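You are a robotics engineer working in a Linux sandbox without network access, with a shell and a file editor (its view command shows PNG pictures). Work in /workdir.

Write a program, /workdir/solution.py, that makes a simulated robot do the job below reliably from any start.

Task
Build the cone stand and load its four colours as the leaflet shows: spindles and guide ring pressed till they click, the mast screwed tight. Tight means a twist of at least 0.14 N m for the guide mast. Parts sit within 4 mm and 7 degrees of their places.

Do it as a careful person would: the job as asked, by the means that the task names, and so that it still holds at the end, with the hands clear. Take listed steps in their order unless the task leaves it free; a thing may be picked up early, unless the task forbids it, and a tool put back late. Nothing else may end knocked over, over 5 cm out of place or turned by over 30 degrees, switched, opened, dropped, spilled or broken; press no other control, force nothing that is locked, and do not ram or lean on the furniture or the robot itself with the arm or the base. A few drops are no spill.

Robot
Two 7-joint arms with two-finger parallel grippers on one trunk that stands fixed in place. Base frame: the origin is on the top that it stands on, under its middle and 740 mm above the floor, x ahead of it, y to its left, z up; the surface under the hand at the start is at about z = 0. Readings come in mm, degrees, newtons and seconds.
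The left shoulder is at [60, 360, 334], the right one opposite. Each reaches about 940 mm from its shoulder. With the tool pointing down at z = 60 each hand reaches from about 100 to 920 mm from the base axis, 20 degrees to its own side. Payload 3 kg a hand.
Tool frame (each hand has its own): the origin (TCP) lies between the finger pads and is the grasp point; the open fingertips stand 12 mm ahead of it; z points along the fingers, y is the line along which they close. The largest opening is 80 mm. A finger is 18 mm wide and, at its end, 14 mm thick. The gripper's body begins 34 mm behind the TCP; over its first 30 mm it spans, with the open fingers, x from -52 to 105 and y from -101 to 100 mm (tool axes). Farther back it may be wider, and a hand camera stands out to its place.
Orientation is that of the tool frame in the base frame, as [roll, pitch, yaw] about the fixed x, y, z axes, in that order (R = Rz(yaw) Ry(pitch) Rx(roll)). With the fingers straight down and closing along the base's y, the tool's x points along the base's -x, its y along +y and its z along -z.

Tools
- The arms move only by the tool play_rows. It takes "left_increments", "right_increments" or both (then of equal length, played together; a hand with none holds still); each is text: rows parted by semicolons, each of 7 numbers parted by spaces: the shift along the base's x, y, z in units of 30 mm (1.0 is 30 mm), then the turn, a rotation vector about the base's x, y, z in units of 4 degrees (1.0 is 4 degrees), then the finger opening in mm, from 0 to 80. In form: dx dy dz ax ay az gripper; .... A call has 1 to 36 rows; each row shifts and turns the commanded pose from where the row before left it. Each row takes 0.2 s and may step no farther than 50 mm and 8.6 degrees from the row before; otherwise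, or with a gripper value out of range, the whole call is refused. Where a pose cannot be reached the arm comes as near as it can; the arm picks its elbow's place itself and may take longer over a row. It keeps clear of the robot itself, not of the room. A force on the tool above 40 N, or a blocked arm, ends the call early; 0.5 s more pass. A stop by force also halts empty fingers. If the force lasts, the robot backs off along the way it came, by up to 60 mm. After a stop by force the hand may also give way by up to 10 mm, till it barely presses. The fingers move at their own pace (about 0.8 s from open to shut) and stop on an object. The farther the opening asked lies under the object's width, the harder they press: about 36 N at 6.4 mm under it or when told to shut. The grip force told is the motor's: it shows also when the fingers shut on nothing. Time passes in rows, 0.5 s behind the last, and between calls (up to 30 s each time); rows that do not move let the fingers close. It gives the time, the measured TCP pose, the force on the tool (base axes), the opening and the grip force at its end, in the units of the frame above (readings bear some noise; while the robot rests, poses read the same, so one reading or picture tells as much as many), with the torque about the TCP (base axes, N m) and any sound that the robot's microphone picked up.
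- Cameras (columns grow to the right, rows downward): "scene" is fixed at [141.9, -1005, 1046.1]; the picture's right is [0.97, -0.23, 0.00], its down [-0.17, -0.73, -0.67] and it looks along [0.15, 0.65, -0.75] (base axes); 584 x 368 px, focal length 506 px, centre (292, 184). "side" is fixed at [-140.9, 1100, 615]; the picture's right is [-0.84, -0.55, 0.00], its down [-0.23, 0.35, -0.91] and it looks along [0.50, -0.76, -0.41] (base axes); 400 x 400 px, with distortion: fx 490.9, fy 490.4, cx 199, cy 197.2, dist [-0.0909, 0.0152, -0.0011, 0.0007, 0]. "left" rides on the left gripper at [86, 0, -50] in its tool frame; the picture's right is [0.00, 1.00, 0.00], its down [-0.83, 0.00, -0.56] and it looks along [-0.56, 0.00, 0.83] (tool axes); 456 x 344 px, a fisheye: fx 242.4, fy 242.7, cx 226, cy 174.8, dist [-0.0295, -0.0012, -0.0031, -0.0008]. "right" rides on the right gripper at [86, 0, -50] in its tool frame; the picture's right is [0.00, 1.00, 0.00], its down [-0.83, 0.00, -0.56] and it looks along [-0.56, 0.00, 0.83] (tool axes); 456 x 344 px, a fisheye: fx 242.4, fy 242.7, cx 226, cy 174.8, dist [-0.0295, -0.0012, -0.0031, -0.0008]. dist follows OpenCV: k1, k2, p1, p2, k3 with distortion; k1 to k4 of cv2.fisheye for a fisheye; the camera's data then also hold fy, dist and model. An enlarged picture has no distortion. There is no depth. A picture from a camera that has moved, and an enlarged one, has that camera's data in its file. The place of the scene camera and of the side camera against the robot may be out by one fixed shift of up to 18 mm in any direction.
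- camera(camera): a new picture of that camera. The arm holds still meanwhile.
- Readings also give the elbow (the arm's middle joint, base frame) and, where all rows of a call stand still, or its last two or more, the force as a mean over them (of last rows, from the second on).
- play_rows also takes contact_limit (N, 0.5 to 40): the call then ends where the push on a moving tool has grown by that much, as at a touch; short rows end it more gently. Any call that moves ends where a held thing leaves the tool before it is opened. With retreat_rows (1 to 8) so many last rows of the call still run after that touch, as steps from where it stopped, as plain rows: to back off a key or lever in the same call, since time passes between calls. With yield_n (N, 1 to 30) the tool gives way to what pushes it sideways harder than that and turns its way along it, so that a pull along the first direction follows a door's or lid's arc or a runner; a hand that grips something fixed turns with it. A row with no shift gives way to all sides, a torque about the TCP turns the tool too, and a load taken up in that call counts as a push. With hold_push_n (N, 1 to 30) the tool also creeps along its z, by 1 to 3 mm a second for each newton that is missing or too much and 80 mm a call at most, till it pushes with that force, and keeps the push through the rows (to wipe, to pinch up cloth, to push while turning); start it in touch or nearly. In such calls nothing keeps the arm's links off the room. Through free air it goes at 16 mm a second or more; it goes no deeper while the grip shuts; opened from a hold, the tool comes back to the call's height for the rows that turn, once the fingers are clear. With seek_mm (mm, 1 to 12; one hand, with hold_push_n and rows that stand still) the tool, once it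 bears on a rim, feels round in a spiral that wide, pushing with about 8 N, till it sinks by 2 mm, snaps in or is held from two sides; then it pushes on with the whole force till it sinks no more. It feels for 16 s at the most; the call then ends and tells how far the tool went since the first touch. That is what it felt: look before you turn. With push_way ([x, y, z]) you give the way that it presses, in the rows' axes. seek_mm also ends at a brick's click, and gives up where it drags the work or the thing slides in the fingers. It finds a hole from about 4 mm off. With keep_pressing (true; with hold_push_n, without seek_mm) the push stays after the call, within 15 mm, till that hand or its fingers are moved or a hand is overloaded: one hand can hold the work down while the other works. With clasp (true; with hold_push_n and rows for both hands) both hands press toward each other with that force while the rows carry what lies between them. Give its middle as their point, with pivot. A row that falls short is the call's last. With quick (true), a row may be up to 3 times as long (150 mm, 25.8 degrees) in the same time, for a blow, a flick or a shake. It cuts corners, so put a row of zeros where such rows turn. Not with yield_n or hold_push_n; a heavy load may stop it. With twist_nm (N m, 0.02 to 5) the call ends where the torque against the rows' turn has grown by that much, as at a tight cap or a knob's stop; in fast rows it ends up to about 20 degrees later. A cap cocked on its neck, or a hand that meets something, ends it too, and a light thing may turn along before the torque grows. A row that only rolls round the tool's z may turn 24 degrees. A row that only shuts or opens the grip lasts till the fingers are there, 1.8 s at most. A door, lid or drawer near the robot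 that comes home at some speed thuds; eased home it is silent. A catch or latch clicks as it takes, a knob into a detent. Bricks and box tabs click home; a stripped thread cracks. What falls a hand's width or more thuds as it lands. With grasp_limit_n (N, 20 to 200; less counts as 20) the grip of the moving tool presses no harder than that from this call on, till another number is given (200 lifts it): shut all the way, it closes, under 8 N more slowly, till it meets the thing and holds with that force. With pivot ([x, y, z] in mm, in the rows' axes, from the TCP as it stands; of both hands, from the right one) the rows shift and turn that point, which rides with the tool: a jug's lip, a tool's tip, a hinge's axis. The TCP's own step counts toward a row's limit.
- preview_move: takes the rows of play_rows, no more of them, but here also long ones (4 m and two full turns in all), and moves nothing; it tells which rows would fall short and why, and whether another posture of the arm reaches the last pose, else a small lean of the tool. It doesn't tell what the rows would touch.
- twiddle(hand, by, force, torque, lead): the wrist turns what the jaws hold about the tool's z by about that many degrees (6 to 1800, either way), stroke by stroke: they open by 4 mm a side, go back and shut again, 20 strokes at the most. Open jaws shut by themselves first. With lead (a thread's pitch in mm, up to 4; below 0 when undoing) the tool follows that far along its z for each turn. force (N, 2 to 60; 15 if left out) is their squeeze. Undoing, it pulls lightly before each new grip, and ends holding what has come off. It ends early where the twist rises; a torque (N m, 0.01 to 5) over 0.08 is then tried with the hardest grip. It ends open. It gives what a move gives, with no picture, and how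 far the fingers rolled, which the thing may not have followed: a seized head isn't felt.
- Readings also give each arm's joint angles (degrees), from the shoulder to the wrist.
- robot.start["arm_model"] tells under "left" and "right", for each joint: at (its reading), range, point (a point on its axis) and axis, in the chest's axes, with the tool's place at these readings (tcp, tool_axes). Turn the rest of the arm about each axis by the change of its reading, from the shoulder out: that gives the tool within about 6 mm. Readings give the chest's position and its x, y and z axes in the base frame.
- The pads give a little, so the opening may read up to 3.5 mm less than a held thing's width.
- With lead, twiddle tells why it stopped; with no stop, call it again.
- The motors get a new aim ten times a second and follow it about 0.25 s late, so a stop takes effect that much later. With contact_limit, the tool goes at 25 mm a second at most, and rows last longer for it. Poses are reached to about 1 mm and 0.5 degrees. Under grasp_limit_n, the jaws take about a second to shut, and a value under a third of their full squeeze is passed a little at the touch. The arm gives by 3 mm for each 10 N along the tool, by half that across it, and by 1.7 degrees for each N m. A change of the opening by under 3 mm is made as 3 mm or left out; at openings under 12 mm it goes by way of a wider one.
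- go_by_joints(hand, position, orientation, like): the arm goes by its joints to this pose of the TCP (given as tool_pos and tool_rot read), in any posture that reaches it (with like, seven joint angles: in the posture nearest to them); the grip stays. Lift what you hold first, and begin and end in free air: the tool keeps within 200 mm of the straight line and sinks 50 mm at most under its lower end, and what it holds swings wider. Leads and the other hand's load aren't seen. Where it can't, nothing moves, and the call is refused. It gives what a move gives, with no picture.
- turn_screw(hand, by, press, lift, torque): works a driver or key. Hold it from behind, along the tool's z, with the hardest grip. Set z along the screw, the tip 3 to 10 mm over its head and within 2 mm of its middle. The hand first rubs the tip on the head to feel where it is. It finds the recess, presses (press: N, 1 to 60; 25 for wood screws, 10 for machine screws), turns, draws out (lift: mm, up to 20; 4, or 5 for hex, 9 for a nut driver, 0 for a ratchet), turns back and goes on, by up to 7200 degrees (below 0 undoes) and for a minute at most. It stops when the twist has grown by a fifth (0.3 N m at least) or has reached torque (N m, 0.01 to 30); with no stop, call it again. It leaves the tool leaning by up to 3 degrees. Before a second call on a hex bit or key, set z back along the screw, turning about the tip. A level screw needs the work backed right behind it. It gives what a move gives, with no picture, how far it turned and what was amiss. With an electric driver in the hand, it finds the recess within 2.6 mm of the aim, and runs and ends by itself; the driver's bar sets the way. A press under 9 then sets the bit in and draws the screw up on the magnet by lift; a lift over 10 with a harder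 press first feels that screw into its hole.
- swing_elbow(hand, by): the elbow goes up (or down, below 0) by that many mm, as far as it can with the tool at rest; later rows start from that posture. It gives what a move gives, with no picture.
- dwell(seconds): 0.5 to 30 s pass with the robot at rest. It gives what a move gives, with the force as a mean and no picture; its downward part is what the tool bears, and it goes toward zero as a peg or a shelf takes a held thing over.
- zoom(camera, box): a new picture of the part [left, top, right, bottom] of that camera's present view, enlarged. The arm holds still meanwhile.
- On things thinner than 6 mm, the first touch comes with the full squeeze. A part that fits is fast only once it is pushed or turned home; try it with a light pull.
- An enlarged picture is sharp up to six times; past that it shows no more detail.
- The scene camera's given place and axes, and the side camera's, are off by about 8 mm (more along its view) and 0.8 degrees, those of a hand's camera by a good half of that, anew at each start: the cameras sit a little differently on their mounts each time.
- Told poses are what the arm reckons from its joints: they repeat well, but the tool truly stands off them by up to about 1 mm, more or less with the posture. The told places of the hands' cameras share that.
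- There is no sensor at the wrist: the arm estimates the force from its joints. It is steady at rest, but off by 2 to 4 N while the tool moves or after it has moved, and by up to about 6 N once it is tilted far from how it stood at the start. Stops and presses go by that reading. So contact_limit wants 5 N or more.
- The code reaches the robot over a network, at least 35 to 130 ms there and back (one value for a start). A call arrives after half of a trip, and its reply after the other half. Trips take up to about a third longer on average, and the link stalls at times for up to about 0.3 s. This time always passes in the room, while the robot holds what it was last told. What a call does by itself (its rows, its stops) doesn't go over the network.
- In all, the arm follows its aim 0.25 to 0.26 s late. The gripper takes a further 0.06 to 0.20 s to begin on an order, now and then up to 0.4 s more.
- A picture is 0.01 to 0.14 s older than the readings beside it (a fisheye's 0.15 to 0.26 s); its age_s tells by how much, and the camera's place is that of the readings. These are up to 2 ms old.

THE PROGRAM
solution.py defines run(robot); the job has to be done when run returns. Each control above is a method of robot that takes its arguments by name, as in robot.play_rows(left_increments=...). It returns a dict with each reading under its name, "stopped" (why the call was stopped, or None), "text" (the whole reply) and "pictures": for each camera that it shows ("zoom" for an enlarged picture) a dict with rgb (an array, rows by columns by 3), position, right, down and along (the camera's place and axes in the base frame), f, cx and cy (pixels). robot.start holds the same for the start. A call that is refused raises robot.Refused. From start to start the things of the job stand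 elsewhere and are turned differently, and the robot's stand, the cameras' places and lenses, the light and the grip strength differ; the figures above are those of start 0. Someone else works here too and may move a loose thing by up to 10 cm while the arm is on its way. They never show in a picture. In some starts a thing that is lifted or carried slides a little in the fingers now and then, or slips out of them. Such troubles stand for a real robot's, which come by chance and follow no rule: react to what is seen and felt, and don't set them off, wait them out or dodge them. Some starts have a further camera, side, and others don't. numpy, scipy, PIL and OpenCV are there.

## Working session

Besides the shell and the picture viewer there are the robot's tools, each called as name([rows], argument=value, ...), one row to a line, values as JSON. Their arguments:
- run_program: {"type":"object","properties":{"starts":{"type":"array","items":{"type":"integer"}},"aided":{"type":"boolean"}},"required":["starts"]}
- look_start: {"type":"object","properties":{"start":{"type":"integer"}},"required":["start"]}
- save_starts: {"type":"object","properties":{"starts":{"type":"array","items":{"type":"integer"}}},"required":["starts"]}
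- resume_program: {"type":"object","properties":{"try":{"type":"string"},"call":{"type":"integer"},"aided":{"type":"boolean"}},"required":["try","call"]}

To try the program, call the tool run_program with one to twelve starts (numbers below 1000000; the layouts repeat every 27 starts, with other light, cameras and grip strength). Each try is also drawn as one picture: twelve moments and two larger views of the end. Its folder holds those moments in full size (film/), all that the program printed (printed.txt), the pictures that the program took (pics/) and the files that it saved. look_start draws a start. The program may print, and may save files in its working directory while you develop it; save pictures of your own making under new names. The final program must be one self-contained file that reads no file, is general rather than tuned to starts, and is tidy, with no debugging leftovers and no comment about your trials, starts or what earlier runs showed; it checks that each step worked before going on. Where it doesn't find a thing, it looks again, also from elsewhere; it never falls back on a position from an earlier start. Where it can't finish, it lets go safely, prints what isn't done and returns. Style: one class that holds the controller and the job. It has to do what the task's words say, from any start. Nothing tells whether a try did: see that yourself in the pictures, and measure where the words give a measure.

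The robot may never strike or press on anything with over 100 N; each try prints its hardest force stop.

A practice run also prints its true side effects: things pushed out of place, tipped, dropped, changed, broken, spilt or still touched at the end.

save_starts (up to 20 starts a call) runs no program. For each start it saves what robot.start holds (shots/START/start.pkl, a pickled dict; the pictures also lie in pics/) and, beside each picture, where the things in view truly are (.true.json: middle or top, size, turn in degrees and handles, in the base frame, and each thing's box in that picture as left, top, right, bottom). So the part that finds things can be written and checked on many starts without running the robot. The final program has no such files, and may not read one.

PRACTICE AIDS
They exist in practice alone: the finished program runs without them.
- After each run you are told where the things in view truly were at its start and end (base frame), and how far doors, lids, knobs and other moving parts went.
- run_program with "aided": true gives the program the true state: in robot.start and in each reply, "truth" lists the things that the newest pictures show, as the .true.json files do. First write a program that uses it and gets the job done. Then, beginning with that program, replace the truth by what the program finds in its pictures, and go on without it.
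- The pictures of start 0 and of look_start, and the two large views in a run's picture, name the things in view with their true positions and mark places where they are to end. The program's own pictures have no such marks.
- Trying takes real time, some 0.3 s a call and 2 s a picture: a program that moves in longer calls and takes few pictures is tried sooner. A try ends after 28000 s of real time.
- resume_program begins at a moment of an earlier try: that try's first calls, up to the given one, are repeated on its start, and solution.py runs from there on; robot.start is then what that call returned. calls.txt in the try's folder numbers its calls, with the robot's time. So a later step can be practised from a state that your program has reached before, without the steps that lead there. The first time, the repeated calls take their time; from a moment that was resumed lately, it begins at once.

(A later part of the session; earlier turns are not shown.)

```bash
cd /workdir; cat src/00_head.py src/10_arm.py
```

```text
"""Builds the cone stand of the leaflet: mast, spindles, felt pads, cones, guide ring.

Lengths are in mm, angles in degrees. A hand pose is [x, y, z, heading, lean]: the heading is the
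bearing of the hand's camera side, and a lean above 0 swings the fingers toward that side.
A slab (table, base plate, pin block, leaflet) lies at [x, y, yaw].
"""
import contextlib
import copy
import itertools
from types import SimpleNamespace

import cv2
import numpy as np
from scipy.optimize import least_squares
from scipy.spatial.transform import Rotation

HANDS = ("right", "left")
UP, STRAIGHT_UP = np.array([0.0, 0.0, 1.0]), np.array([0.0, 0.0, 1.0, 0.0, 0.0])

# The part of the table that is searched (x and y ranges), and a point on the shelf's edge over it.
TABLE, SHELF = ((0.0, 820.0), (-680.0, 680.0)), np.array([720.0, 0.0, 500.0])

# The base plate and the block that holds the loose pins; the plate's x points away from its front.
CORNERS = ((50.0, 50.0), (50.0, -50.0), (-50.0, 50.0), (-50.0, -50.0))
SLABS = {
    "plate": dict(half=(95.0, 95.0), top=15.0, holes=((0.0, 0.0), *CORNERS)),
    "block": dict(half=(125.0, 30.0), top=20.0, holes=tuple((x, 0.0) for x in (-100.0, -50.0, 0.0, 50.0, 100.0)))}
HOLE_RADIUS = 4.2

# The leaflet, and its panel that shows the loaded stand from above.
SHEET_WIDTH, SHEET_LENGTH, SHEET_SLANT = 420.0, 297.0, 27.5
PANEL_MIDDLE, PANEL_HALF, PANEL_SCALE = np.array([151.0, 67.0]), 45.5, 0.48

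# The round parts. Heights are taken along a part's axis from its foot.
#   outline, rims, skin: (radius, height) of its shape, of the circles that show, and of circles on its colour
#   patch: radius or half sides of its coloured patch; sure: the fit that tells it; frame: the radius of a close look
#   grips: heights to hold it at, the first for when it stands; opening, squeeze: the fingers round it and on it
#   entry, home: where its foot meets its seat on the stand and where it ends
#   tilts: how it may come to rest; lying: the height of its foot and its tilt when it lies on its side
ANY_TILT = (0, 20, 40, 55, 68, 80, 90, 98, 110)
PARTS = {
    "mast": dict(
        outline=[(3.9, 0), (3.9, 11), (9, 11), (9, 14), (5, 14), (5, 137), (12, 137), (12, 161), (4, 161), (4, 170.5),
                 (3, 172)],
        rims=[(9, 14), (12, 137), (12, 161), (4, 161), (3, 172)], skin=[(12, 143), (12, 155)],
        patch=12, sure=0.5, frame=100, grips=(148, 118, 85), opening=46, squeeze=0, entry=15, home=4,
        tilts=(0, 40, 55, 68, 76, 83, 89, 95, 102), lying=(8.8, 88.7)),
    "spindle": dict(
        outline=[(3.9, 0), (3.9, 10), (8.5, 10), (8.5, 11.5), (7, 13), (7, 75), (4, 84)],
        rims=[(8.5, 10), (4, 84)], skin=[(7, 25), (7, 45), (7, 65)],
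        patch=(37, 7), sure=0.45, frame=52, grips=(56, 66, 42, 24), opening=36, squeeze=0, entry=15, home=5,
        tilts=ANY_TILT, lying=(8.7, 91.3)),
    "pad": dict(
        outline=[(28, 0), (28, 9)], rims=[(28, 0), (28, 9), (9, 9)], skin=[(14, 9), (23, 9)],
        patch=27, sure=0.6, frame=48, grips=(4.5,), opening=74, squeeze=52.5, entry=89, home=15,
        tilts=(0, 15, 30, 45), lying=None),
    "cone": dict(
        outline=[(28, 0), (28, 3), (21, 4), (21, 12), (26.3, 12), (19, 88), (12, 92), (12, 100)],
        rims=[(28, 3), (26.3, 12), (19, 88), (12, 92), (12, 100), (8, 100)], skin=[(24.5, 30), (22.5, 50), (20.5, 72)],
        patch=24, sure=0.58, frame=72, grips=(76, 55, 32), opening=66, squeeze=0, entry=89, home=24,
        tilts=ANY_TILT, lying=(27.9, 95.9)),
    "ring": dict(
        outline=[(11, 0), (11, 24), (9.5, 26)], rims=[(11, 0), (11, 24), (9.5, 26)], skin=[(11, 20), (6, 26)],
        patch=12, sure=0.42, frame=85, grips=(17,), opening=44, squeeze=0, entry=176, home=165,
        tilts=(0, 10, 20, 32, 45, 60), lying=None)}
PIN_IN_BLOCK = {"mast": 9.0, "spindle": 10.0}  # the height of a pin's foot while it stands in the block
HOOP_RADIUS, HOOP_HEIGHT, HOOP_WIRE, EYE_CIRCLE, EYE_TOP = 68.2, 2.7, 2.0, 65.0, 6.5  # the guide ring's wire parts
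PAD_RELEASE, PAD_GRIP = 60.0, 0.6  # the hand's height as it frees a pad on its spindle; the least force (N) on felt
PAD_SHORTS, PAD_DRAG = (6, 11), 32.0  # a pad by an arm's base is pinched this far short of its middle and dragged out
DAB_STEP, DAB_COUNT = 1.6, 37  # the spacing and the number of the touches that feel for a hole
END_ON_LEAN = 18.0  # past this lean the camera looks along a held pin and cannot tell how low it hangs
FACE_ON_LEAN = -30.0  # under this lean the camera faces a held pin and cannot tell a swing from a slide
PUSH_OPENING = 4.0  # the opening of fingers that push a part
MAST_TWIST, MAST_PITCH = 0.3, 1.25  # N m, and mm a turn

# Colours beside the white table: hue, its slack, and the ramps (0, 1, 1, 0) of saturation and brightness.
VIVID, ANY = (0.25, 0.45, 2, 3), (0.1, 0.2, 20, 30)
TINTS = {
    "red": (357, 16, VIVID, ANY), "yellow": (46, 16, VIVID, ANY), "green": (130, 36, VIVID, ANY),
    "blue": (224, 22, VIVID, ANY), "orange": (21, 16, (0.4, 0.55, 2, 3), ANY),
    "teal": (190, 34, (0.08, 0.17, 0.5, 0.6), (0.05, 0.1, 0.62, 0.8)),
    "brown": (22, 24, (0.12, 0.25, 0.6, 0.7), (0.05, 0.1, 0.55, 0.7)),
    "felt": (0, 400, (-2, -1, 0.13, 0.2), (0.1, 0.18, 0.6, 1.05)),
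    "black": (0, 400, (-2, -1, 0.17, 0.27), (-2, -1, 0.3, 0.5))}
COLOURS = ("red", "yellow", "green", "blue")
GOOD_FIT, MOVED_AT_MOST = 0.5, 130.0
FALLEN_HEIGHTS = (*range(8, 60, 8), *range(64, 200, 14))

# Where the hands look from: the survey (x, aside, z, lean), the calibration (wrist roll, lean), a search (x, y).
SURVEY_STATIONS = ((380, 240, 340, 20), (400, 330, 380, 25), (400, 170, 360, 5), (330, 400, 360, 30))
CALIBRATION_TURNS = ((0, 25), (70, 0), (-20, -18), (-100, 25), (-170, 0))
SEARCH_STATIONS = ((360, 0), (360, -260), (360, 260), (190, 0), (290, -410), (290, 410), (400, -520), (400, 520),
                   (580, -400), (580, 300))

# The hand as boxes in the tool frame (low corner, high corner), without the fingers.
HAND_BOXES = np.array([
    [[-21, -102, -100], [21, 102, -34]],
    [[-52, -19, -84], [-20, 19, -42]],
    [[72, -18, -86], [110, 18, -44]],
    [[20, -6, -98], [85, 6, -62]],
    [[-24, -95, -160], [24, 95, -100]]], float)
PINCH = np.array([0.0, 0.0, 3.5])  # the middle of the finger pads
HEEL = np.array([-52.0, 0.0, -42.0])  # the hand's lowest point when it leans far
CARRY_FLOOR, SLAB_FLOOR = 120.0, 25.0  # how low a load may hang over the table, and from slab to slab
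SLIDE_ROOM = 18.0  # how far a load may slide in the fingers without touching anything
DETOUR = 150.0  # the cost of a way that needs a second grip
MAX_ROWS, MAX_ATTEMPTS = 36, 24


class ConeStand:
    """The controller of both arms and their cameras, and the job itself."""

    class Trouble(Exception):
        """A step did not work out; it may be tried again."""

    class Stuck(Exception):
        """The job cannot go on."""

    def __init__(self, robot):
        self.robot = robot
        self.state = dict(robot.start)
        self.settled = True
        self.arms = {hand: self.describe_arm(hand) for hand in HANDS}
        self.slabs = {"table": np.zeros(3), "plate": None, "block": None, "sheet": None}
        self.things = ([self.new_thing("mast", "guide mast", "black")]
                       + [self.new_thing("spindle", "spindle", "black") for _ in CORNERS]
                       + [self.new_thing("pad", "felt pad", "felt") for _ in CORNERS]
                       + [self.new_thing("cone", colour + " cone", colour) for colour in COLOURS]
                       + [self.new_thing("ring", "guide ring", "orange")])
        self.colour_plan, self.overviews = None, []

    @staticmethod
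    def new_thing(kind, name, tint):
        """A part: where it is (foot, axis, a spoke's way), the place that it is in, and the one it is meant for."""
        return SimpleNamespace(kind=kind, name=name, tint=tint, foot=None, axis=UP, spoke=np.array([1.0, 0, 0]),
                               place=None, goal=None, lost_at=None, hemmed_in=False, fast=False, done=False,
                               tried=[], pushed_at=[])

    @staticmethod
    def new_place(slab, point, entry, home, tilt=0.0):
        """A place for a part: a point on a slab, the heights of the foot as it enters and as it rests, its tilt."""
        return SimpleNamespace(slab=slab, point=tuple(point), entry=entry, home=home, tilt=tilt)

    # ------------------------------------------------------------------ small geometry

    @staticmethod
    def wrap(angle, period=360.0):
        return (angle + period / 2) % period - period / 2

    @staticmethod
    def unit(vector):
        return vector / np.maximum(np.linalg.norm(vector, axis=-1, keepdims=True), 1e-9)

    @staticmethod
    def bearing(vector):
        return float(np.degrees(np.arctan2(vector[1], vector[0])))

    @staticmethod
    def yawed(angle):
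        c, s = np.cos(np.radians(angle)), np.sin(np.radians(angle))
        return np.array([[c, -s, 0], [s, c, 0], [0, 0, 1]])

    def axes(self, pose):
        """The tool's axes (columns) at a hand pose."""
        c, s = np.cos(np.radians(pose[4])), np.sin(np.radians(pose[4]))
        return self.yawed(pose[3]) @ np.array([[c, 0, s], [0, -1, 0], [s, 0, -c]])

    @staticmethod
    def raised(pose, by):
        return pose + by * STRAIGHT_UP

    def frame_along(self, axis):
        first = self.unit(np.cross([0, 1, 0] if abs(axis[1]) < 0.8 else [1, 0, 0], axis))
        return np.array([first, np.cross(axis, first), axis]).T

    @staticmethod
    def tilt(axis):
        return float(np.degrees(np.arccos(np.clip(axis[2], -1, 1))))

    @staticmethod
    def apart(first, second):
        """The level distance between two points."""
        return float(np.hypot(first[0] - second[0], first[1] - second[1]))

    @staticmethod
    def among(thing, things):
        return any(thing is one for one in things)

    def on(self, slab, point, height):
        """A point given in a slab's frame."""
        return np.array([slab[0], slab[1], height]) + self.yawed(slab[2])[:, :2] @ np.asarray(point, float)

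    def at(self, place, height):
        return self.on(self.slabs[place.slab], place.point, height)

    def on_sheet(self, sheet, right, up):
        """A point of the leaflet, given from the middle of its lower edge."""
        slant = np.radians(SHEET_SLANT)
        return self.on(sheet, (up * np.sin(slant), -right), up * np.cos(slant))

    # ------------------------------------------------------------------ readings and kinematics

    def call(self, name, **arguments):
        try:
            reply = getattr(self.robot, name)(**arguments)
        except self.robot.Refused as refusal:
            raise self.Trouble("%s was refused: %s" % (name, refusal)) from None
        self.state.update({key: value for key, value in reply.items() if key != "pictures"})
        self.settled = name in ("camera", "zoom", "dwell")
        return reply

    def measured(self, hand):
        """The tool's place and axes as read."""
        turn = Rotation.from_euler("xyz", self.state[hand + "_tool_rot"], degrees=True)
        return np.array(self.state[hand + "_tool_pos"], float), turn.as_matrix()

    def pose(self, hand):
        place, turn = self.measured(hand)
        heading = self.bearing(turn[:, 1]) + 90
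        lean = np.degrees(np.arctan2(turn[2, 0], -turn[2, 2]))
        return np.array([*place, heading, lean])

    def joints(self, hand):
        return np.array(self.state[hand + "_joint angles"], float)

    def describe_arm(self, hand):
        model, chest = self.state["arm_model"][hand], np.array(self.state["chest position"])
        axis = self.unit(np.array(model["axis"], float))
        cross = np.array([np.cross(np.eye(3), a) for a in axis])
        place, turn = self.measured(hand)
        picture = self.state["pictures"][hand]
        view = np.array([picture["right"], picture["down"], picture["along"]]).T
        return SimpleNamespace(
            at=np.array(model["at"]), limits=np.array(model["range"]), point=np.array(model["point"]) + chest,
            axis=axis, cross=cross, cross2=cross @ cross, tcp=np.array(model["tcp"]) + chest,
            tool=Rotation.from_matrix(np.array(model["tool_axes"]).T).as_matrix(), side=np.sign(axis[0, 2]),
            foot=(np.array(model["point"][0]) + chest) * [1, 1, 0], aim=(place, turn), opening=80.0,
            held=None, facing=None, lens=picture, mount=(turn.T @ (picture["position"] - place), turn.T @ view),
            camera_error=np.zeros(6), white=None, exposure=1.0)

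    def forward(self, hand, angles):
        """The tool's place and axes, and a point and the direction of each joint's axis."""
        arm = self.arms[hand]
        change = np.radians(angles - arm.at)[:, None, None]
        turns = np.eye(3) + np.sin(change) * arm.cross + (1 - np.cos(change)) * arm.cross2
        turn, shift, points, axes = np.eye(3), np.zeros(3), [], []
        for point, axis, step in zip(arm.point, arm.axis, turns):
            points.append(turn @ point + shift)
            axes.append(turn @ axis)
            turn = turn @ step
            shift = points[-1] - turn @ point
        return turn @ arm.tcp + shift, turn @ arm.tool, np.array(points), np.array(axes)

    def wrist_roll(self, hand, pose):
        """The last joint's angle at a pose, with the arm in an upright plane."""
        arm = self.arms[hand]
        middle = arm.limits[6].mean()
        return middle + self.wrap(arm.side * (self.bearing(pose[:3] - arm.foot) + 180 - pose[3]) - middle)

    def joint_room(self, hand, angles):
        limits = self.arms[hand].limits
        return np.minimum(angles - limits[:, 0], limits[:, 1] - angles)

    def strain(self, hand, angles):
        """What speaks against a posture: joints near their ends, a straight elbow or a straight wrist."""
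        room = self.joint_room(hand, angles)
        return (np.sum(np.maximum(15 - room, 0) + 5 * np.maximum(8 - room, 0) ** 2)
                + max(0, 55 - angles[3]) / 2 + 2 * max(0, 18 - angles[5]) + abs(angles[6]) / 40)

    def solve(self, hand, pose, seed=None):
        """Joint angles for a pose, near the seed or else with the elbow up; None if there are none."""
        arm, goal = self.arms[hand], self.axes(pose)
        freedom = np.ones(7)
        if seed is None:
            reach = self.apart(pose, arm.foot)
            seed = [arm.side * self.bearing(pose[:3] - arm.foot), reach / 14 - 15, 0, 215 - reach / 5.5, 0, 45,
                    self.wrist_roll(hand, pose)]
            freedom[2] = 0.15
        angles = np.array(seed, float)
        for _ in range(30):
            place, turn, points, axes = self.forward(hand, angles)
            error = np.r_[(pose[:3] - place) / 300, np.cross(turn.T, goal.T).sum(0) / 2]
            if np.linalg.norm(error) < 2e-3:
                return angles if self.joint_room(hand, angles).min() > 1 and angles[3] > 36 else None
            jacobian = np.vstack([np.cross(axes, place - points).T / 300, axes.T]) * freedom
            step = freedom * (jacobian.T @ np.linalg.solve(jacobian @ jacobian.T + 5e-4 * np.eye(6), error))
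            angles = angles + np.degrees(step) * min(1.0, 0.4 / np.abs(step).max())
        return None

    # ------------------------------------------------------------------ clearance

    @staticmethod
    def beads(start, end, radius, gap=None):
        """Spheres (x, y, z, radius) along a line."""
        start, end = np.asarray(start, float), np.asarray(end, float)
        count = int(np.linalg.norm(end - start) / (gap or 0.8 * radius)) + 2
        return np.c_[np.linspace(start, end, count), np.full(count, radius)]

    @staticmethod
    def gap(first, second):
        """The least gap between two sets of spheres."""
        apart = np.linalg.norm(first[:, None, :3] - second[:, :3], axis=2)
        return (apart - first[:, 3:] - second[:, 3]).min(initial=np.inf)

    @staticmethod
    def shape(kind):
        """Spheres that fill a part, in its own frame."""
        around = np.radians(np.arange(0, 360, 15))
        circle = np.c_[np.cos(around), np.sin(around)]
        if kind == "pad":
            return np.c_[23 * circle, np.full(24, 4.5), np.full(24, 5.5)]
        if kind == "ring":
            rim = np.c_[HOOP_RADIUS * circle, np.full(24, 3.0), np.full(24, 5.0)]
            return np.vstack([rim, [[0, 0, 14, 14]]])
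        heights, radii = {
            "cone": ([22, 40, 58, 76, 90], [29, 25, 24, 23, 14]),
            "spindle": (range(6, 80, 6), [7.5] * 13),
            "mast": ([*range(6, 140, 7), 145, 153, 167], [6] * 20 + [13.5, 13.5, 5])}[kind]
        return np.array([[0, 0, z, r] for z, r in zip(heights, radii)], float)

    def placed(self, kind, foot, axis):
        """The spheres of a part that stands on this foot along this axis."""
        spheres = self.shape(kind)
        return np.c_[foot + spheres[:, :3] @ self.frame_along(axis).T, spheres[:, 3]]

    def column(self, hand, shoulder, across):
        """An arm's base, with the room that the robot keeps around it, its column and its shoulder."""
        foot = self.arms[hand].foot
        return np.vstack([self.beads(foot + 20 * UP, foot + 60 * UP, 104, 40), [*(foot + 115 * UP), 92],
                          self.beads(foot + 140 * UP, shoulder, 72),
                          self.beads(shoulder - 70 * across, shoulder + 70 * across, 72)])

    def arm_spheres(self, hand, angles):
        """An arm that stands still, with the room that the robot keeps around itself."""
        place, turn, points, axes = self.forward(hand, angles)
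        foot, shoulder, elbow, wrist = self.arms[hand].foot, points[1], points[3], points[5]
        return np.vstack([
            self.column(hand, shoulder, axes[1]), self.beads(foot + 20 * UP, foot + [-80, 0, 20], 86),
            self.beads(foot + 210 * UP, shoulder - 65 * axes[1], 70),
            self.beads(shoulder + 65 * axes[1], (shoulder + points[2]) / 2, 70), self.beads(shoulder, points[2], 74),
            self.beads(elbow - 60 * axes[3], elbow + 60 * axes[3], 76), self.beads(elbow, wrist, 80),
            self.beads(points[6], place, 110)])

    def surroundings(self, hand, without=(), other_angles=None):
        """All that the hand must keep off, as spheres: the trunk, the shelf, the other arm and the work."""
        other = self.other(hand)
        return np.vstack([
            self.beads([0, 0, 10], [0, 0, 60], 66), self.beads([-90, 0, 108], [52, 0, 108], 46),
            self.beads([-3, 0, 115], [-200, 0, 1040], 36), self.beads(SHELF - [0, 700, 0], SHELF + [0, 700, 0], 70),
            self.arm_spheres(other, self.joints(other) if other_angles is None else other_angles),
            self.slab_spheres(), self.standing(without)])

    def slab_spheres(self):
        groups = [np.zeros((0, 4))]
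        for name, shape in SLABS.items():
            (length, width), slab = shape["half"], self.slabs[name]
            for y in np.linspace(12 - width, width - 12, int(width / 7)) if slab is not None else ():
                ends = [self.on(slab, (x, y), shape["top"] - 12) for x in (12 - length, length - 12)]
                groups.append(self.beads(*ends, 12, 14))
        return np.vstack(groups)

    def part_spheres(self, without=()):
        return np.vstack([np.zeros((0, 4))] + [self.placed(thing.kind, thing.foot, thing.axis) for thing in self.things
                                               if thing.foot is not None and not self.among(thing, without)])

    def standing(self, without=()):
        """The spheres of the leaflet and of the parts whose places are known."""
        groups, sheet = [self.part_spheres(without)], self.slabs["sheet"]
        for up in np.arange(0, SHEET_LENGTH + 5, 20) if sheet is not None else ():
            ends = [self.on_sheet(sheet, right, up) for right in (-SHEET_WIDTH / 2, SHEET_WIDTH / 2)]
            groups.append(self.beads(*ends, 14, 20))
        return np.vstack(groups)

    def slab_tops(self, points):
        """The top of the slab under each point, or 0."""
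        tops = np.zeros(len(points))
        for name, shape in SLABS.items():
            slab = self.slabs[name]
            if slab is not None:
                local = ((points - slab) @ self.yawed(slab[2]))[:, :2]
                tops[np.all(np.abs(local) < np.add(shape["half"], 2), axis=1)] = shape["top"]
        return tops

    def ground(self, points):
        """The top of the highest slab under any of these points."""
        return self.slab_tops(points).max()

    @staticmethod
    def hand_boxes(opening):
        half = opening / 2
        return np.concatenate([HAND_BOXES, [
            [[-9, half, -8], [9, half + 14, 12]], [[-9, -half - 14, -8], [9, -half, 12]],
            [[-11, half, -34], [11, half + 27, -8]], [[-11, -half - 27, -34], [11, -half, -8]]]])

    def hand_gap(self, pose, spheres, opening):
        """The least gap between the hand alone and these spheres."""
        boxes, local = self.hand_boxes(opening), (spheres[:, :3] - pose[:3]) @ self.axes(pose)
        outside = np.maximum(np.maximum(boxes[:, 0] - local[:, None], local[:, None] - boxes[:, 1]), 0)
        return (np.linalg.norm(outside, axis=2).min(1) - spheres[:, 3]).min(initial=np.inf)

    def clearance(self, hand, angles, pose, spheres, opening, load=None):
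        """The least gap between the arm, with its load (spheres in the tool frame), and these spheres."""
        _, _, points, axes = self.forward(hand, angles)
        place, turn, boxes = pose[:3], self.axes(pose), self.hand_boxes(opening)
        middles, halves = boxes.mean(1), (boxes[:, 1] - boxes[:, 0]) / 2
        lowest = place[2] + middles @ turn[2] - halves @ np.abs(turn[2])
        if lowest.min() < 0.5:
            return lowest.min() - 0.5
        gaps = [lowest[:len(HAND_BOXES)].min()]
        near = spheres[np.linalg.norm(spheres[:, :3] - place, axis=1) < 260 + spheres[:, 3]]
        column = self.column(hand, points[1], axes[1])
        gaps.append(self.hand_gap(pose, np.vstack([near, column]), opening))
        if load is not None:
            carried = np.c_[place + load[:, :3] @ turn.T, load[:, 3]]
            gaps += [self.gap(carried, near), self.gap(carried, column) + 14]
        elbow, wrist, sideways = points[3], points[5], axes[5]
        middle = (elbow + wrist) / 2
        links = [(place - 105 * turn[:, 2], place - 140 * turn[:, 2], 34),
                 (place - 145 * turn[:, 2], place - 215 * turn[:, 2], 47), (points[6], wrist, 52),
                 (wrist, wrist + 55 * sideways, 56), (wrist + 70 * sideways, middle + 70 * sideways, 46),
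                 (middle, elbow, 64), (elbow - 55 * axes[3], elbow + 55 * axes[3], 62), (points[2], points[1], 62)]
        for start, end, radius in links:
            along = end - start
            share = np.clip((spheres[:, :3] - start) @ along / (along @ along), 0, 1)
            apart = np.linalg.norm(spheres[:, :3] - start - share[:, None] * along, axis=1)
            gaps += [(apart - spheres[:, 3]).min() - radius, min(start[2], end[2]) - radius]
        return min(gaps)

    def sweep(self, hand, poses, angles, spheres, opening, load=None):
        """The least clearance along these poses and the joint angles at their end (None: out of reach)."""
        least = np.inf
        for pose in poses:
            angles = self.solve(hand, pose, angles)
            if angles is None:
                return -np.inf, None
            least = min(least, self.clearance(hand, angles, pose, spheres, opening, load))
        return least, angles
```

```bash
cd /workdir; cat src/20_move.py src/30_see.py | head -c 29000
```

```text
    # ------------------------------------------------------------------ motion

    @staticmethod
    def other(hand):
        return HANDS[1 - HANDS.index(hand)]

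    def between(self, hand, start, end, shares, swing):
        """Poses on a straight leg, or on a swing round the arm's own axis that the wrist can follow."""
        shares = np.asarray(shares, float)[:, None]
        if not swing:
            return start + shares * np.r_[end[:3] - start[:3], self.wrap(end[3] - start[3]), end[4] - start[4]]
        arm = self.arms[hand]
        first, last = (np.array([self.apart(p, arm.foot), self.bearing(p[:3] - arm.foot), p[2],
                                 self.wrist_roll(hand, p), p[4]]) for p in (start, end))
        reach, bearing, height, roll, lean = (first + shares * (last - first)).T
        outward = np.c_[np.cos(np.radians(bearing)), np.sin(np.radians(bearing))]
        return np.c_[arm.foot[:2] + reach[:, None] * outward, height, bearing + 180 - arm.side * roll, lean]

    def steps_needed(self, hand, start, end, swing, shift, turn):
        change = np.diff(self.between(hand, start, end, np.linspace(0, 1, 9), swing), axis=0)
        return 8 * max(np.linalg.norm(change[:, :3], axis=1).max() / shift,
                       np.linalg.norm(change[:, 3:], axis=1).max() / turn)

    def rows(self, hand, rows, **options):
        """Plays rows of (shift, rotation vector), minding the commanded pose."""
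        arm = self.arms[hand]
        text = ";".join(" ".join("%.5f" % value for value in (*(shift / 30), *(turn / 4), arm.opening))
                        for shift, turn in rows)
        reply = self.call("play_rows", **{hand + "_increments": text}, **options)
        place, axes = arm.aim
        for shift, turn in rows:
            place, axes = place + shift, Rotation.from_rotvec(turn, degrees=True).as_matrix() @ axes
        now = self.measured(hand)
        followed = np.linalg.norm(now[0] - place) < 2 and np.abs(now[1] - axes).max() < 0.03
        arm.aim = (place, axes) if followed and not reply["stopped"] and "hold_push_n" not in options else now
        if self.warned_of_loss(reply):
            self.check_grip(hand)
        return reply

    @staticmethod
    def warned_of_loss(reply):
        return "left the tool" in (reply["stopped"] or "")

    def rest(self, hand, count=1, **options):
        return self.rows(hand, [(np.zeros(3), np.zeros(3))] * count, **options)

    def set_opening(self, hand, opening):
        self.arms[hand].opening = float(np.clip(opening, 0, 80))
        self.rest(hand, 2)

    def leg(self, hand, goal, swing=False, speed=40.0):
        """A move through free air, which has to get there."""
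        if not self.glide(hand, goal, swing, speed)["stopped"] and not self.arrived(hand, goal):
            if np.linalg.norm(self.pose(hand)[:3] - goal[:3]) < 15:
                self.glide(hand, goal)
        if not self.arrived(hand, goal):
            raise self.Trouble("the %s hand did not get to its pose" % hand)

    def glide(self, hand, goal, swing=False, speed=40.0, **options):
        """One eased move toward a pose."""
        arm, start = self.arms[hand], self.pose(hand)
        start[:3] = arm.aim[0]
        needed = self.steps_needed(hand, start, goal, swing, speed, 7.0)
        count = int(np.ceil(needed)) + 1
        if count > 2 and "contact_limit" not in options:
            pace = np.minimum(np.minimum(np.arange(1, count + 2), np.arange(count + 1, 0, -1)) / 2.5, 1)
        else:
            pace = np.ones(count)
        poses = self.between(hand, start, goal, np.cumsum(pace) / pace.sum(), swing)
        skew = Rotation.from_matrix(arm.aim[1] @ self.axes(start).T).as_rotvec()
        place, axes = arm.aim
        rows = []
        for number, pose in enumerate(poses, 1):
            turned = Rotation.from_rotvec(skew * (1 - number / len(poses))).as_matrix() @ self.axes(pose)
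            rows.append((pose[:3] - place, Rotation.from_matrix(turned @ axes.T).as_rotvec(degrees=True)))
            place, axes = pose[:3], turned
        for first in range(0, len(rows), MAX_ROWS):
            reply = self.rows(hand, rows[first:first + MAX_ROWS], **options)
            if reply["stopped"]:
                break
        if self.warned_of_loss(reply) and not self.arrived(hand, goal):
            return self.glide(hand, goal, swing, speed, **options)
        return reply

    def arrived(self, hand, goal):
        place, axes = self.measured(hand)
        return np.linalg.norm(place - goal[:3]) < 4 and np.abs(axes - self.axes(goal)).max() < 0.05

    def stand_off(self, hand, pose, height):
        """The pose at this height, drawn away from the other arm's column and eased till it is well in reach."""
        arm, result = self.arms[hand], self.raised(pose, height - pose[2])
        outward, from_other = ((pose[:3] - self.arms[one].foot)[:2] for one in (hand, self.other(hand)))
        if height > pose[2] + 60:
            result[4] = np.clip(pose[4], -25, 22)
            away = self.unit(self.unit(from_other) - self.unit(outward))
            result[:2] += max(0, 290 - np.linalg.norm(from_other)) * away
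        for _ in range(8 * (height > pose[2] + 30)):
            angles, wrist = self.solve(hand, result), result[:3] - 215 * self.axes(result)[:, 2]
            if (angles is not None and 42 < angles[3] < 168 and self.joint_room(hand, angles).min() > 4
                    and wrist[0] < SHELF[0] - 160):
                break
            result[:2] += np.clip(430 - self.apart(result, arm.foot), -20, 20) * self.unit(outward)
            result[4] *= 0.85
        return result

    def route(self, hand, start, angles, goal, spheres, load=None):
        """The lowest clear way: its legs (pose, swing) and the joint angles at its end.

        It passes over the height of the cones, which may have been moved, unless it leads from slab to slab.
        """
        arm, lowest = self.arms[hand], CARRY_FLOOR + 90
        if load is not None:
            hang = max((load[:, 3] - load[:, :3] @ self.axes(pose)[2]).max() for pose in (start, goal))
            lowest = hang + (SLAB_FLOOR if self.slab_tops(np.array([start[:3], goal[:3]])).all() else CARRY_FLOOR)
        if self.apart(goal, start) < 15 and abs(self.wrap(goal[3] - start[3])) < 20:
            gap, end = self.sweep(hand, self.between(hand, start, goal, np.linspace(0.25, 1, 4), False), angles,
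                                  spheres, arm.opening, load)
            if gap > 2:
                return [(goal, False)], end
        best = None
        for height in np.arange(max(lowest, min(start[2], goal[2])), 470, 30.0):
            if height < max(start[2], goal[2]) - 100:
                continue
            over_start = self.stand_off(hand, start, max(height, start[2]))
            over_goal = self.stand_off(hand, goal, max(height, goal[2]))
            legs = [(over_start, False), (over_goal, True), (goal, False)]
            if np.any(over_goal[[0, 1, 4]] != goal[[0, 1, 4]]):
                legs.insert(2, (self.raised(goal, 30), False))
            if np.any(over_start[[0, 1, 4]] != start[[0, 1, 4]]):
                legs.insert(0, (self.raised(start, 30), False))
            here, end, slack, used = start, angles, np.inf, []
            for pose, swing in legs:
                needed = self.steps_needed(hand, here, pose, swing, 22.0, 10.0)
                if needed > 0.05:
                    shares = np.linspace(0, 1, int(needed) + 2)[1:]
                    gap, end = self.sweep(hand, self.between(hand, here, pose, shares, swing), end, spheres,
                                          arm.opening, load)
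                    slack = min(slack, gap - 12 if swing else gap - 1)
                    used.append((pose, swing))
                    if end is None:
                        break
                here = pose
            if slack > 0:
                return used, end
            if slack > -6 and (best is None or slack > best[0]):
                best = (slack, used, end)
        return best[1:] if best else (None, None)

    def travel(self, hand, goal):
        """Takes a hand, and what it holds, to a pose by a clear way."""
        arm = self.arms[hand]
        self.unpark(hand)
        load = self.load(arm.held)
        spheres = self.surroundings(hand)
        legs, _ = self.route(hand, self.pose(hand), self.joints(hand), goal, spheres, load)
        if legs is None and load is None:
            self.withdraw(hand)
            legs, _ = self.route(hand, self.pose(hand), self.joints(hand), goal, spheres)
        if legs is None:
            raise self.Trouble("there is no clear way for the %s hand" % hand)
        for pose, swing in legs:
            self.leg(hand, pose, swing, 42.0 if load is None else 30.0)
            if swing and load is None:
                self.straighten(hand)

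    def load(self, held):
        """The spheres of what a hand holds, in its tool frame, with room for it to slide."""
        if held is None:
            return None
        return np.vstack([self.placed(held.thing.kind, held.foot - slide * held.axis, held.axis)
                          for slide in (0, SLIDE_ROOM)])

    def by_joints(self, hand, angles, place, axes):
        self.call("go_by_joints", hand=hand, position=[float(v) for v in place], like=[float(v) for v in angles],
                  orientation=Rotation.from_matrix(axes).as_euler("xyz", degrees=True).tolist())
        self.arms[hand].aim = self.measured(hand)

    def straighten(self, hand):
        """Brings an elbow that has wandered sideways back up, in free air."""
        pose = self.raised(self.pose(hand), 15)
        angles = self.solve(hand, pose)
        if angles is None or np.abs(angles - self.joints(hand)).max() < 20:
            return
        arm = self.arms[hand]
        if self.clearance(hand, angles, pose, self.surroundings(hand), arm.opening, self.load(arm.held)) > 15:
            with contextlib.suppress(self.Trouble):
                self.by_joints(hand, angles, pose[:3], self.axes(pose))

    def home(self, hand, bearing=0.0):
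        """A pose high over the table, in easy reach, at this bearing outward from the arm's axis."""
        arm = self.arms[hand]
        direction = -arm.side * bearing
        return np.array([*(arm.foot + self.yawed(direction) @ [460, 0, 370]), direction + 180, 0.0])

    def withdraw(self, hand):
        """Lifts the hand out of where it is and takes it home."""
        pose, home = self.pose(hand), self.home(hand)
        if pose[2] < 300:
            self.glide(hand, self.raised(pose, 30), contact_limit=15)
            self.glide(hand, self.stand_off(hand, pose, 300.0))
        self.straighten(hand)
        stopped = self.glide(hand, home, swing=True)["stopped"]
        if not stopped and not self.arrived(hand, home) and self.pose(hand)[2] > 240:
            self.by_joints(hand, self.solve(hand, home), home[:3], self.axes(home))
        self.straighten(hand)

    def parked_angles(self, hand, point):
        """The idle posture: hand swung outward, the shoulder's narrow side facing the point."""
        arm = self.arms[hand]
        facing = float(np.clip(arm.side * self.bearing(point - arm.foot), -30, 70))
        if arm.facing is not None and (abs(facing - arm.facing) < 8 or self.apart(point, arm.foot) > 380):
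            facing = arm.facing
        return np.array([facing, -12, -75 - facing, 112, 0, 70, 0])

    def park(self, hand, point):
        """Gets an arm out of the way of work at this point."""
        arm = self.arms[hand]
        angles = self.parked_angles(hand, point)
        if arm.facing is None:
            self.travel(hand, self.home(hand, 75))
        if arm.facing != angles[0]:
            self.by_joints(hand, angles, *self.forward(hand, angles)[:2])
            arm.facing = angles[0]

    def unpark(self, hand):
        arm = self.arms[hand]
        if arm.facing is not None:
            pose = self.home(hand, 75)
            self.by_joints(hand, self.solve(hand, pose), pose[:3], self.axes(pose))
            arm.facing = None

    # ------------------------------------------------------------------ pictures

    def look(self, hand, point=None, radius=None):
        """A view from a hand's camera: all that it sees, or enlarged round a point."""
        if not self.settled:
            self.call("dwell", seconds=0.7)
        if point is None:
            return self.view(hand, self.call("camera", camera=hand)["pictures"][hand])
        arm, (place, turn) = self.arms[hand], self.measured(hand)
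        whole = SimpleNamespace(lens=arm.lens, eye=place + turn @ arm.mount[0], axes=turn @ arm.mount[1])
        half = max(38.0, arm.lens["f"] * np.arctan(radius / np.linalg.norm(point - whole.eye)))
        size = np.array(arm.lens["rgb"].shape[1::-1])
        half = min(half, size.min() / 2)
        middle = np.clip(self.project(whole, point), half, size - half)
        box = [int(value) for value in (*(middle - half), *(middle + half))]
        return self.view(hand, self.call("zoom", camera=hand, box=box)["pictures"]["zoom"])

    def view(self, hand, picture):
        arm, rgb = self.arms[hand], picture["rgb"].astype(np.float32)
        if arm.white is None:
            pixels = rgb[20:220, 80:-80].reshape(-1, 3)
            arm.white = np.median(pixels[pixels.sum(1) > np.median(pixels.sum(1))], axis=0)
        colour = cv2.GaussianBlur(rgb, (0, 0), 0.8) / arm.white
        if picture.get("model") == "fisheye":
            arm.exposure = np.clip(np.percentile(colour[10:250, 50:-50].min(2), 82), 0.7, 1.5)
        view = SimpleNamespace(hand=hand, lens=picture, tool=self.measured(hand), opening=self.state[hand + "_width"],
                               hsv=cv2.cvtColor(colour / np.float32(arm.exposure), cv2.COLOR_RGB2HSV),
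                               tone=np.log(rgb + 15), slopes={}, tints={})
        view.eye, view.axes = self.camera_place(view, arm.camera_error)
        return view

    @staticmethod
    def camera_place(view, error):
        """The camera's place and axes, put right by its error (shift, turn) in the tool frame."""
        lens, turn = view.lens, view.tool[1]
        axes = np.array([lens["right"], lens["down"], lens["along"]]).T
        return (np.array(lens["position"]) + turn @ error[:3],
                Rotation.from_rotvec(turn @ error[3:], degrees=True).as_matrix() @ axes)

    @staticmethod
    def project(view, points):
        lens, local = view.lens, (points - view.eye) @ view.axes
        if lens.get("model") == "fisheye":
            aside = np.maximum(np.linalg.norm(local[..., :2], axis=-1), 1e-9)
            angle = np.minimum(np.arctan2(aside, local[..., 2]), 1.5)
            scale = angle * np.polyval([*lens["dist"][::-1], 1], angle ** 2) / aside
        else:
            scale = 1 / np.maximum(local[..., 2], 1e-3)
        return local[..., :2] * scale[..., None] * [lens["f"], lens.get("fy", lens["f"])] + [lens["cx"], lens["cy"]]

    @staticmethod
    def sample(image, pixels):
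        parts = np.array_split(np.clip(pixels, -1e4, 1e4).astype(np.float32), len(pixels) // 30000 + 1)
        return np.concatenate([cv2.remap(image, part[..., 0], part[..., 1], cv2.INTER_LINEAR) for part in parts])

    def tint(self, view, name):
        """How well each pixel has this colour, from 0 to 1."""
        if name not in view.tints:
            middle, slack, saturations, brightnesses = TINTS[name]
            hue, saturation, brightness = cv2.split(view.hsv)
            view.tints[name] = np.float32(np.interp(np.abs(self.wrap(hue - middle)), (slack / 2, slack), (1, 0))
                                          * np.interp(saturation, saturations, (0, 1, 1, 0))
                                          * np.interp(brightness, brightnesses, (0, 1, 1, 0)))
        return view.tints[name]

    def tint_at(self, view, name, points):
        """The mean of a colour over those of the points that are in sight."""
        values = self.sample(self.tint(view, name), self.project(view, points)[None])[0]
        seen = self.in_sight(view, points)
        return float(values[seen].mean()) if seen.any() else 0.0

    def in_sight(self, view, points):
        """Which points lie in the picture, with no finger before them."""
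        pixels, (place, turn) = self.project(view, points), view.tool
        seen = np.all((pixels > 3) & (pixels < np.array(view.tone.shape[1::-1]) - 4), axis=-1)
        eye = (view.eye - place) @ turn
        rays = (points - view.eye) @ turn
        rays = np.where(np.abs(rays) < 1e-9, 1e-9, rays)
        for low, high in self.hand_boxes(view.opening)[[0, -4, -3, -2, -1]]:
            first, second = (low - eye) / rays, (high - eye) / rays
            enters, leaves = np.minimum(first, second).max(-1), np.maximum(first, second).min(-1)
            seen &= ~((enters < leaves) & (enters > 0) & (enters < 1))
        return seen

    def shown(self, view, edges, without=()):
        """Those edge points that are in sight, with no known thing before them."""
        spheres, held = self.standing(without), self.arms[view.hand].held
        if held is not None and not self.among(held.thing, without):
            spheres = np.vstack([spheres, self.placed(held.thing.kind, *self.carried(held, *view.tool))])
        rays, offsets = edges[:, :3] - view.eye, spheres[:, :3] - view.eye
        lengths = (rays ** 2).sum(1)[:, None]
        share = rays @ offsets.T / lengths
        hidden = ((offsets ** 2).sum(1) - share ** 2 * lengths < spheres[:, 3] ** 2) & (share > 0) & (share < 0.98)
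        return edges[self.in_sight(view, edges[:, :3]) & ~hidden.any(1)]

    def blot_known(self, view, name):
        """Wipes a colour out of a view wherever a known thing shows."""
        image, spheres = self.tint(view, name), self.standing()
        radii = view.lens["f"] * (spheres[:, 3] + 1.5) / np.linalg.norm(spheres[:, :3] - view.eye, axis=1)
        for pixel, radius in zip(self.project(view, spheres[:, :3]), radii):
            cv2.circle(image, tuple(int(value) for value in pixel.round()), int(round(radius)), 0, -1)

    def spots(self, views, tint, heights, half, yaws=(0,), count=4):
        """The best places (x, y, yaw, z) for a level patch of a colour that all the views show.

        The patch is a disc of this radius, or a rectangle of these half sides.
        """
        step = 2.0
        reach = int(np.linalg.norm(half) / step + 8)
        patch = step * (np.indices((2 * reach + 1, 2 * reach + 1)).transpose(1, 2, 0) - reach)
        kernels = []
        for yaw in yaws:
            outside = (np.linalg.norm(patch, axis=-1) - half if np.isscalar(half)
                       else (np.abs(patch @ self.yawed(yaw)[:2, :2]) - half).max(-1))
            inner, band = outside <= 0, (outside > 3) & (outside < 14)
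            kernels.append(inner / inner.sum() - 0.8 * band / band.sum())
        xs, ys = np.meshgrid(*(np.arange(low, high, step) for low, high in TABLE), indexing="ij")
        best, where = np.zeros(xs.shape, np.float32), np.zeros((*xs.shape, 2))
        for height in heights:
            level, chart = np.dstack([xs, ys, np.full(xs.shape, height)]), np.ones(xs.shape, np.float32)
            for view in views:
                chart = np.minimum(chart, self.sample(self.tint(view, tint), self.project(view, level)))
            for view in views:
                chart[chart > 0] *= self.in_sight(view, level[chart > 0])
            for yaw, kernel in zip(yaws, kernels):
                score = cv2.filter2D(chart, -1, kernel)
                where[score > best] = yaw, height
                best = np.maximum(best, score)
        found = []
        while len(found) < count and best.max() > 0.08:
            i, j = np.unravel_index(best.argmax(), best.shape)
            found.append(np.array([xs[i, j], ys[i, j], *where[i, j]]))
            cv2.circle(best, (int(j), int(i)), int(max(1.4 * np.min(half), 20) / step), 0, -1)
        return found

    def rim_spots(self, views, heights, count):
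        """The best places (x, y, yaw, z) for the rims of a level pad, whose grey alone is too like a shadow."""
        rims = np.vstack([self.circle(np.zeros(3), radius, points) for radius, points in ((28, 22), (9, 8))])
        points = np.stack(np.meshgrid(*(np.arange(low, high, 4.0) for low, high in TABLE), heights), -1).reshape(-1, 3)
        for view in views:
            points = points[np.linalg.norm((points - view.eye)[:, :2], axis=1) < 1.5 * (view.eye - points)[:, 2]]
            points = points[self.in_sight(view, points)]
            if len(points):
                face = self.project(view, points[:, None] + 0.65 * rims[:22:4, :3])
                points = points[self.sample(self.tint(view, "felt"), face).mean(1) > 0.35]
        scores = np.ones(len(points))
        for view in views if len(points) else ():
            blur = 1.8 * view.lens["f"] / view.eye[2]
            scores *= self.edge_strength(view, points[:, None] + rims[:, :3], rims[:, 3:], blur).mean(1)
        found = []
        while len(found) < count and scores.max(initial=0) > 0.2 ** len(views):
            best = points[scores.argmax()]
            found.append(np.array([*best[:2], 0, best[2]]))
            scores[np.linalg.norm((points - best)[:, :2], axis=1) < 25] = 0
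        return found

    # ------------------------------------------------------------------ fitting edges

    def edge_strength(self, view, points, directions, blur):
        """How clearly the picture has an edge along each direction at each point, from 0 to 1."""
        blur = round(1.2 * 1.4 ** max(0, round(np.log(blur / 1.2) / np.log(1.4))), 2)
        if blur not in view.slopes:
            soft = cv2.GaussianBlur(view.tone, (0, 0), blur) * (0.31 * np.hypot(blur, 1.0))
            view.slopes[blur] = cv2.Sobel(soft, -1, 1, 0), cv2.Sobel(soft, -1, 0, 1)
        pixels = self.project(view, points)
        along = self.unit(self.project(view, points + 0.1 * directions) - pixels)
        across_x, across_y = (self.sample(slope, pixels) for slope in view.slopes[blur])
        cos, sin = along[..., :1], along[..., 1:]
        strength = np.maximum(np.linalg.norm(across_y * cos - across_x * sin, axis=-1)
                              - np.linalg.norm(across_x * cos + across_y * sin, axis=-1), 0)
        return strength / (strength + 0.1)

    def match(self, sights, pivot, freedoms, reluctance=0.0):
        """Moves model edges onto the pictures'. Each sight is a view with its edges (point, direction).

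        Each freedom is the largest shift and turn about the pivot that is tried, as six numbers. With reluctance,
        a larger move has to fit the better. Returns the shift, the turn and how well the edges fit, from 0 to 1.
        """
        sights = [(view, edges) for view, edges in sights if len(edges) >= 8]
        if not sights:
            return np.zeros(3), np.eye(3), 0.0
        freedoms, size = np.array(freedoms, float), len(freedoms)

        def moved(edges, amounts):
            twists = amounts @ freedoms
            turns = Rotation.from_rotvec(twists[:, 3:], degrees=True).as_matrix().transpose(0, 2, 1)
            return pivot + twists[:, None, :3] + (edges[:, :3] - pivot) @ turns, edges[:, 3:] @ turns

        def scores(amounts, blur):
            strengths = np.hstack([self.edge_strength(view, *moved(edges, amounts), blur) for view, edges in sights])
            return strengths.mean(1) - reluctance * (amounts ** 2).sum(1)

        def sways(view, edges):
            pixels = self.project(view, edges[:, :3])
            across = self.unit(self.project(view, edges[:, :3] + 0.1 * edges[:, 3:]) - pixels)[:, ::-1] * [1, -1]
            return ((self.project(view, moved(edges, 0.01 * np.eye(size))[0]) - pixels) * across).sum(-1) * 100

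        sway = np.hstack([sways(*sight) for sight in sights])
        spans = np.maximum(np.sqrt((sway ** 2).mean(1)), 1.0)
        coarse = 1.2
        while np.prod(2 * np.ceil(spans / coarse) + 1) > 3400:
            coarse *= 1.05
        grid = np.array(list(itertools.product(*(np.linspace(-1, 1, 2 * int(np.ceil(span / coarse)) + 1)
                                                 for span in spans))))
        values, vectors = np.linalg.eigh(sway @ sway.T / sway.shape[1])
        around = np.array([one for one in itertools.product((0, -1, 1), repeat=size) if np.count_nonzero(one) < 3])
        around = around @ (vectors / np.sqrt(values + 4)).T
        ranking, best = scores(grid, 0.9 * coarse), (-1.0, None)
        for _ in range(4):
            amounts, step = grid[ranking.argmax()], coarse / 1.5
            ranking[np.abs((grid - amounts) * spans).max(1) < 2.5 * coarse] = -1
            while step > 0.12:
                trials = np.clip(amounts + step * around, -1, 1)
                results = scores(trials, max(1.2, step))
                amounts = trials[results.argmax()]
                step *= 0.5 if results.argmax() == 0 else 0.93
            best = max(best, (results.max(), amounts), key=lambda entry: entry[0])
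        twist = best[1] @ freedoms
        return twist[:3], Rotation.from_rotvec(twist[3:], degrees=True).as_matrix(), float(best[0])

    @staticmethod
    def level_freedoms(shift, turn=0.0, lift=0.0):
        rows = [[shift, 0, 0, 0, 0, 0], [0, shift, 0, 0, 0, 0], [0, 0, lift, 0, 0, 0], [0, 0, 0, 0, 0, turn]]
        return [row for row in rows if any(row)]

    def line(self, start, end, count):
        """Edge points (point, direction) on a line."""
        start, end = np.asarray(start, float), np.asarray(end, float)
        shares = (np.arange(count)[:, None] + 0.5) / count
        return np.c_[start + shares * (end - start), np.tile(self.unit(end - start), (count, 1))]

    @staticmethod
    def circle(middle, radius, count):
        """Edge points on a level circle."""
        angles = 2 * np.pi * np.arange(count) / count
        cos, sin, zero = np.cos(angles), np.sin(angles), np.zeros(count)
        return np.c_[middle + radius * np.c_[cos, sin, zero], -sin, cos, zero]

    def slab_edges(self, name, slab, eye=None):
        """The top edges and the empty holes of the plate or the block, and its lower edges that face an eye."""
        shape = SLABS[name]
        edges = [self.circle(self.on(slab, hole, shape["top"]), HOLE_RADIUS, 16) for hole in self.empty_holes(name)]
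        corners = np.array([[1, 1], [-1, 1], [-1, -1], [1, -1]]) * shape["half"]
        for first, second in zip(corners, np.roll(corners, -1, axis=0)):
            count = int(np.linalg.norm(second - first) / 8)
            middle = self.on(slab, (first + second) / 2, 0)
            faces_eye = eye is not None and (eye - middle)[:2] @ (middle - slab)[:2] > 0
            edges += [self.line(self.on(slab, first, z), self.on(slab, second, z), count)
                      for z in ((shape["top"], 0) if faces_eye else (shape["top"],))]
        return np.vstack(edges)

    @staticmethod
    def radius(kind, height):
        radii, heights = np.array(PARTS[kind]["outline"], float).T
        return np.interp(height, heights, radii, left=0, right=0)

    @staticmethod
    def middle(kind, foot, axis):
        return foot + PARTS[kind]["outline"][-1][1] / 2 * axis

    def part_edges(self, kind, foot, axis, eye):
        """The rims and flanks of a round part that show from the eye."""
        part, frame = PARTS[kind], self.frame_along(axis)
        outline, local = np.array(part["outline"], float), (eye - foot) @ frame
        edges = [self.circle(z * UP, radius, int(12 + 1.4 * radius)) for radius, z in part["rims"]]
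        for (r0, z0), (r1, z1) in zip(outline, outline[1:]):
            share = (r0 + (r1 - r0) * (local[2] - z0) / max(z1 - z0, 1e-9)) / np.linalg.norm(local[:2])
            if z1 - z0 > 4 and abs(share) < 1:
                for angle in np.arctan2(local[1], local[0]) + np.array([1, -1]) * np.arccos(share):
                    out = np.array([np.cos(angle), np.sin(angle), 0])
                    count = int(np.clip((z1 - z0) / 2.5, 2, 20))
                    edges.append(self.line(r0 * out + z0 * UP, r1 * out + z1 * UP, count))
        if kind == "ring":
            wire = self.circle(HOOP_HEIGHT * UP, HOOP_RADIUS, 72)
            aside = np.c_[HOOP_WIRE * self.unit(np.cross(wire[:, 3:], wire[:, :3] - local)), np.zeros((len(wire), 3))]
            edges += [wire + aside, wire - aside]
        edges = np.vstack(edges)
        rays = edges[:, None, :3] + np.geomspace(1, 190, 45)[:, None] * self.unit(local - edges[:, :3])[:, None]
        edges = edges[~np.any(np.linalg.norm(rays[..., :2], axis=2) < self.radius(kind, rays[..., 2]) - 0.25, axis=1)]
        return np.c_[foot + edges[:, :3] @ frame.T, edges[:, 3:] @ frame.T]

    def fit_part(self, views, thing, foot, axis, freedoms, pivot=None, least_shown=0.4, reluctance=0.0, seen_above=-99):
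        """The foot and axis of a part near a guess, and how well its edges fit. A gripped pad is an oval."""
        pivot = foot if pivot is None else p
```

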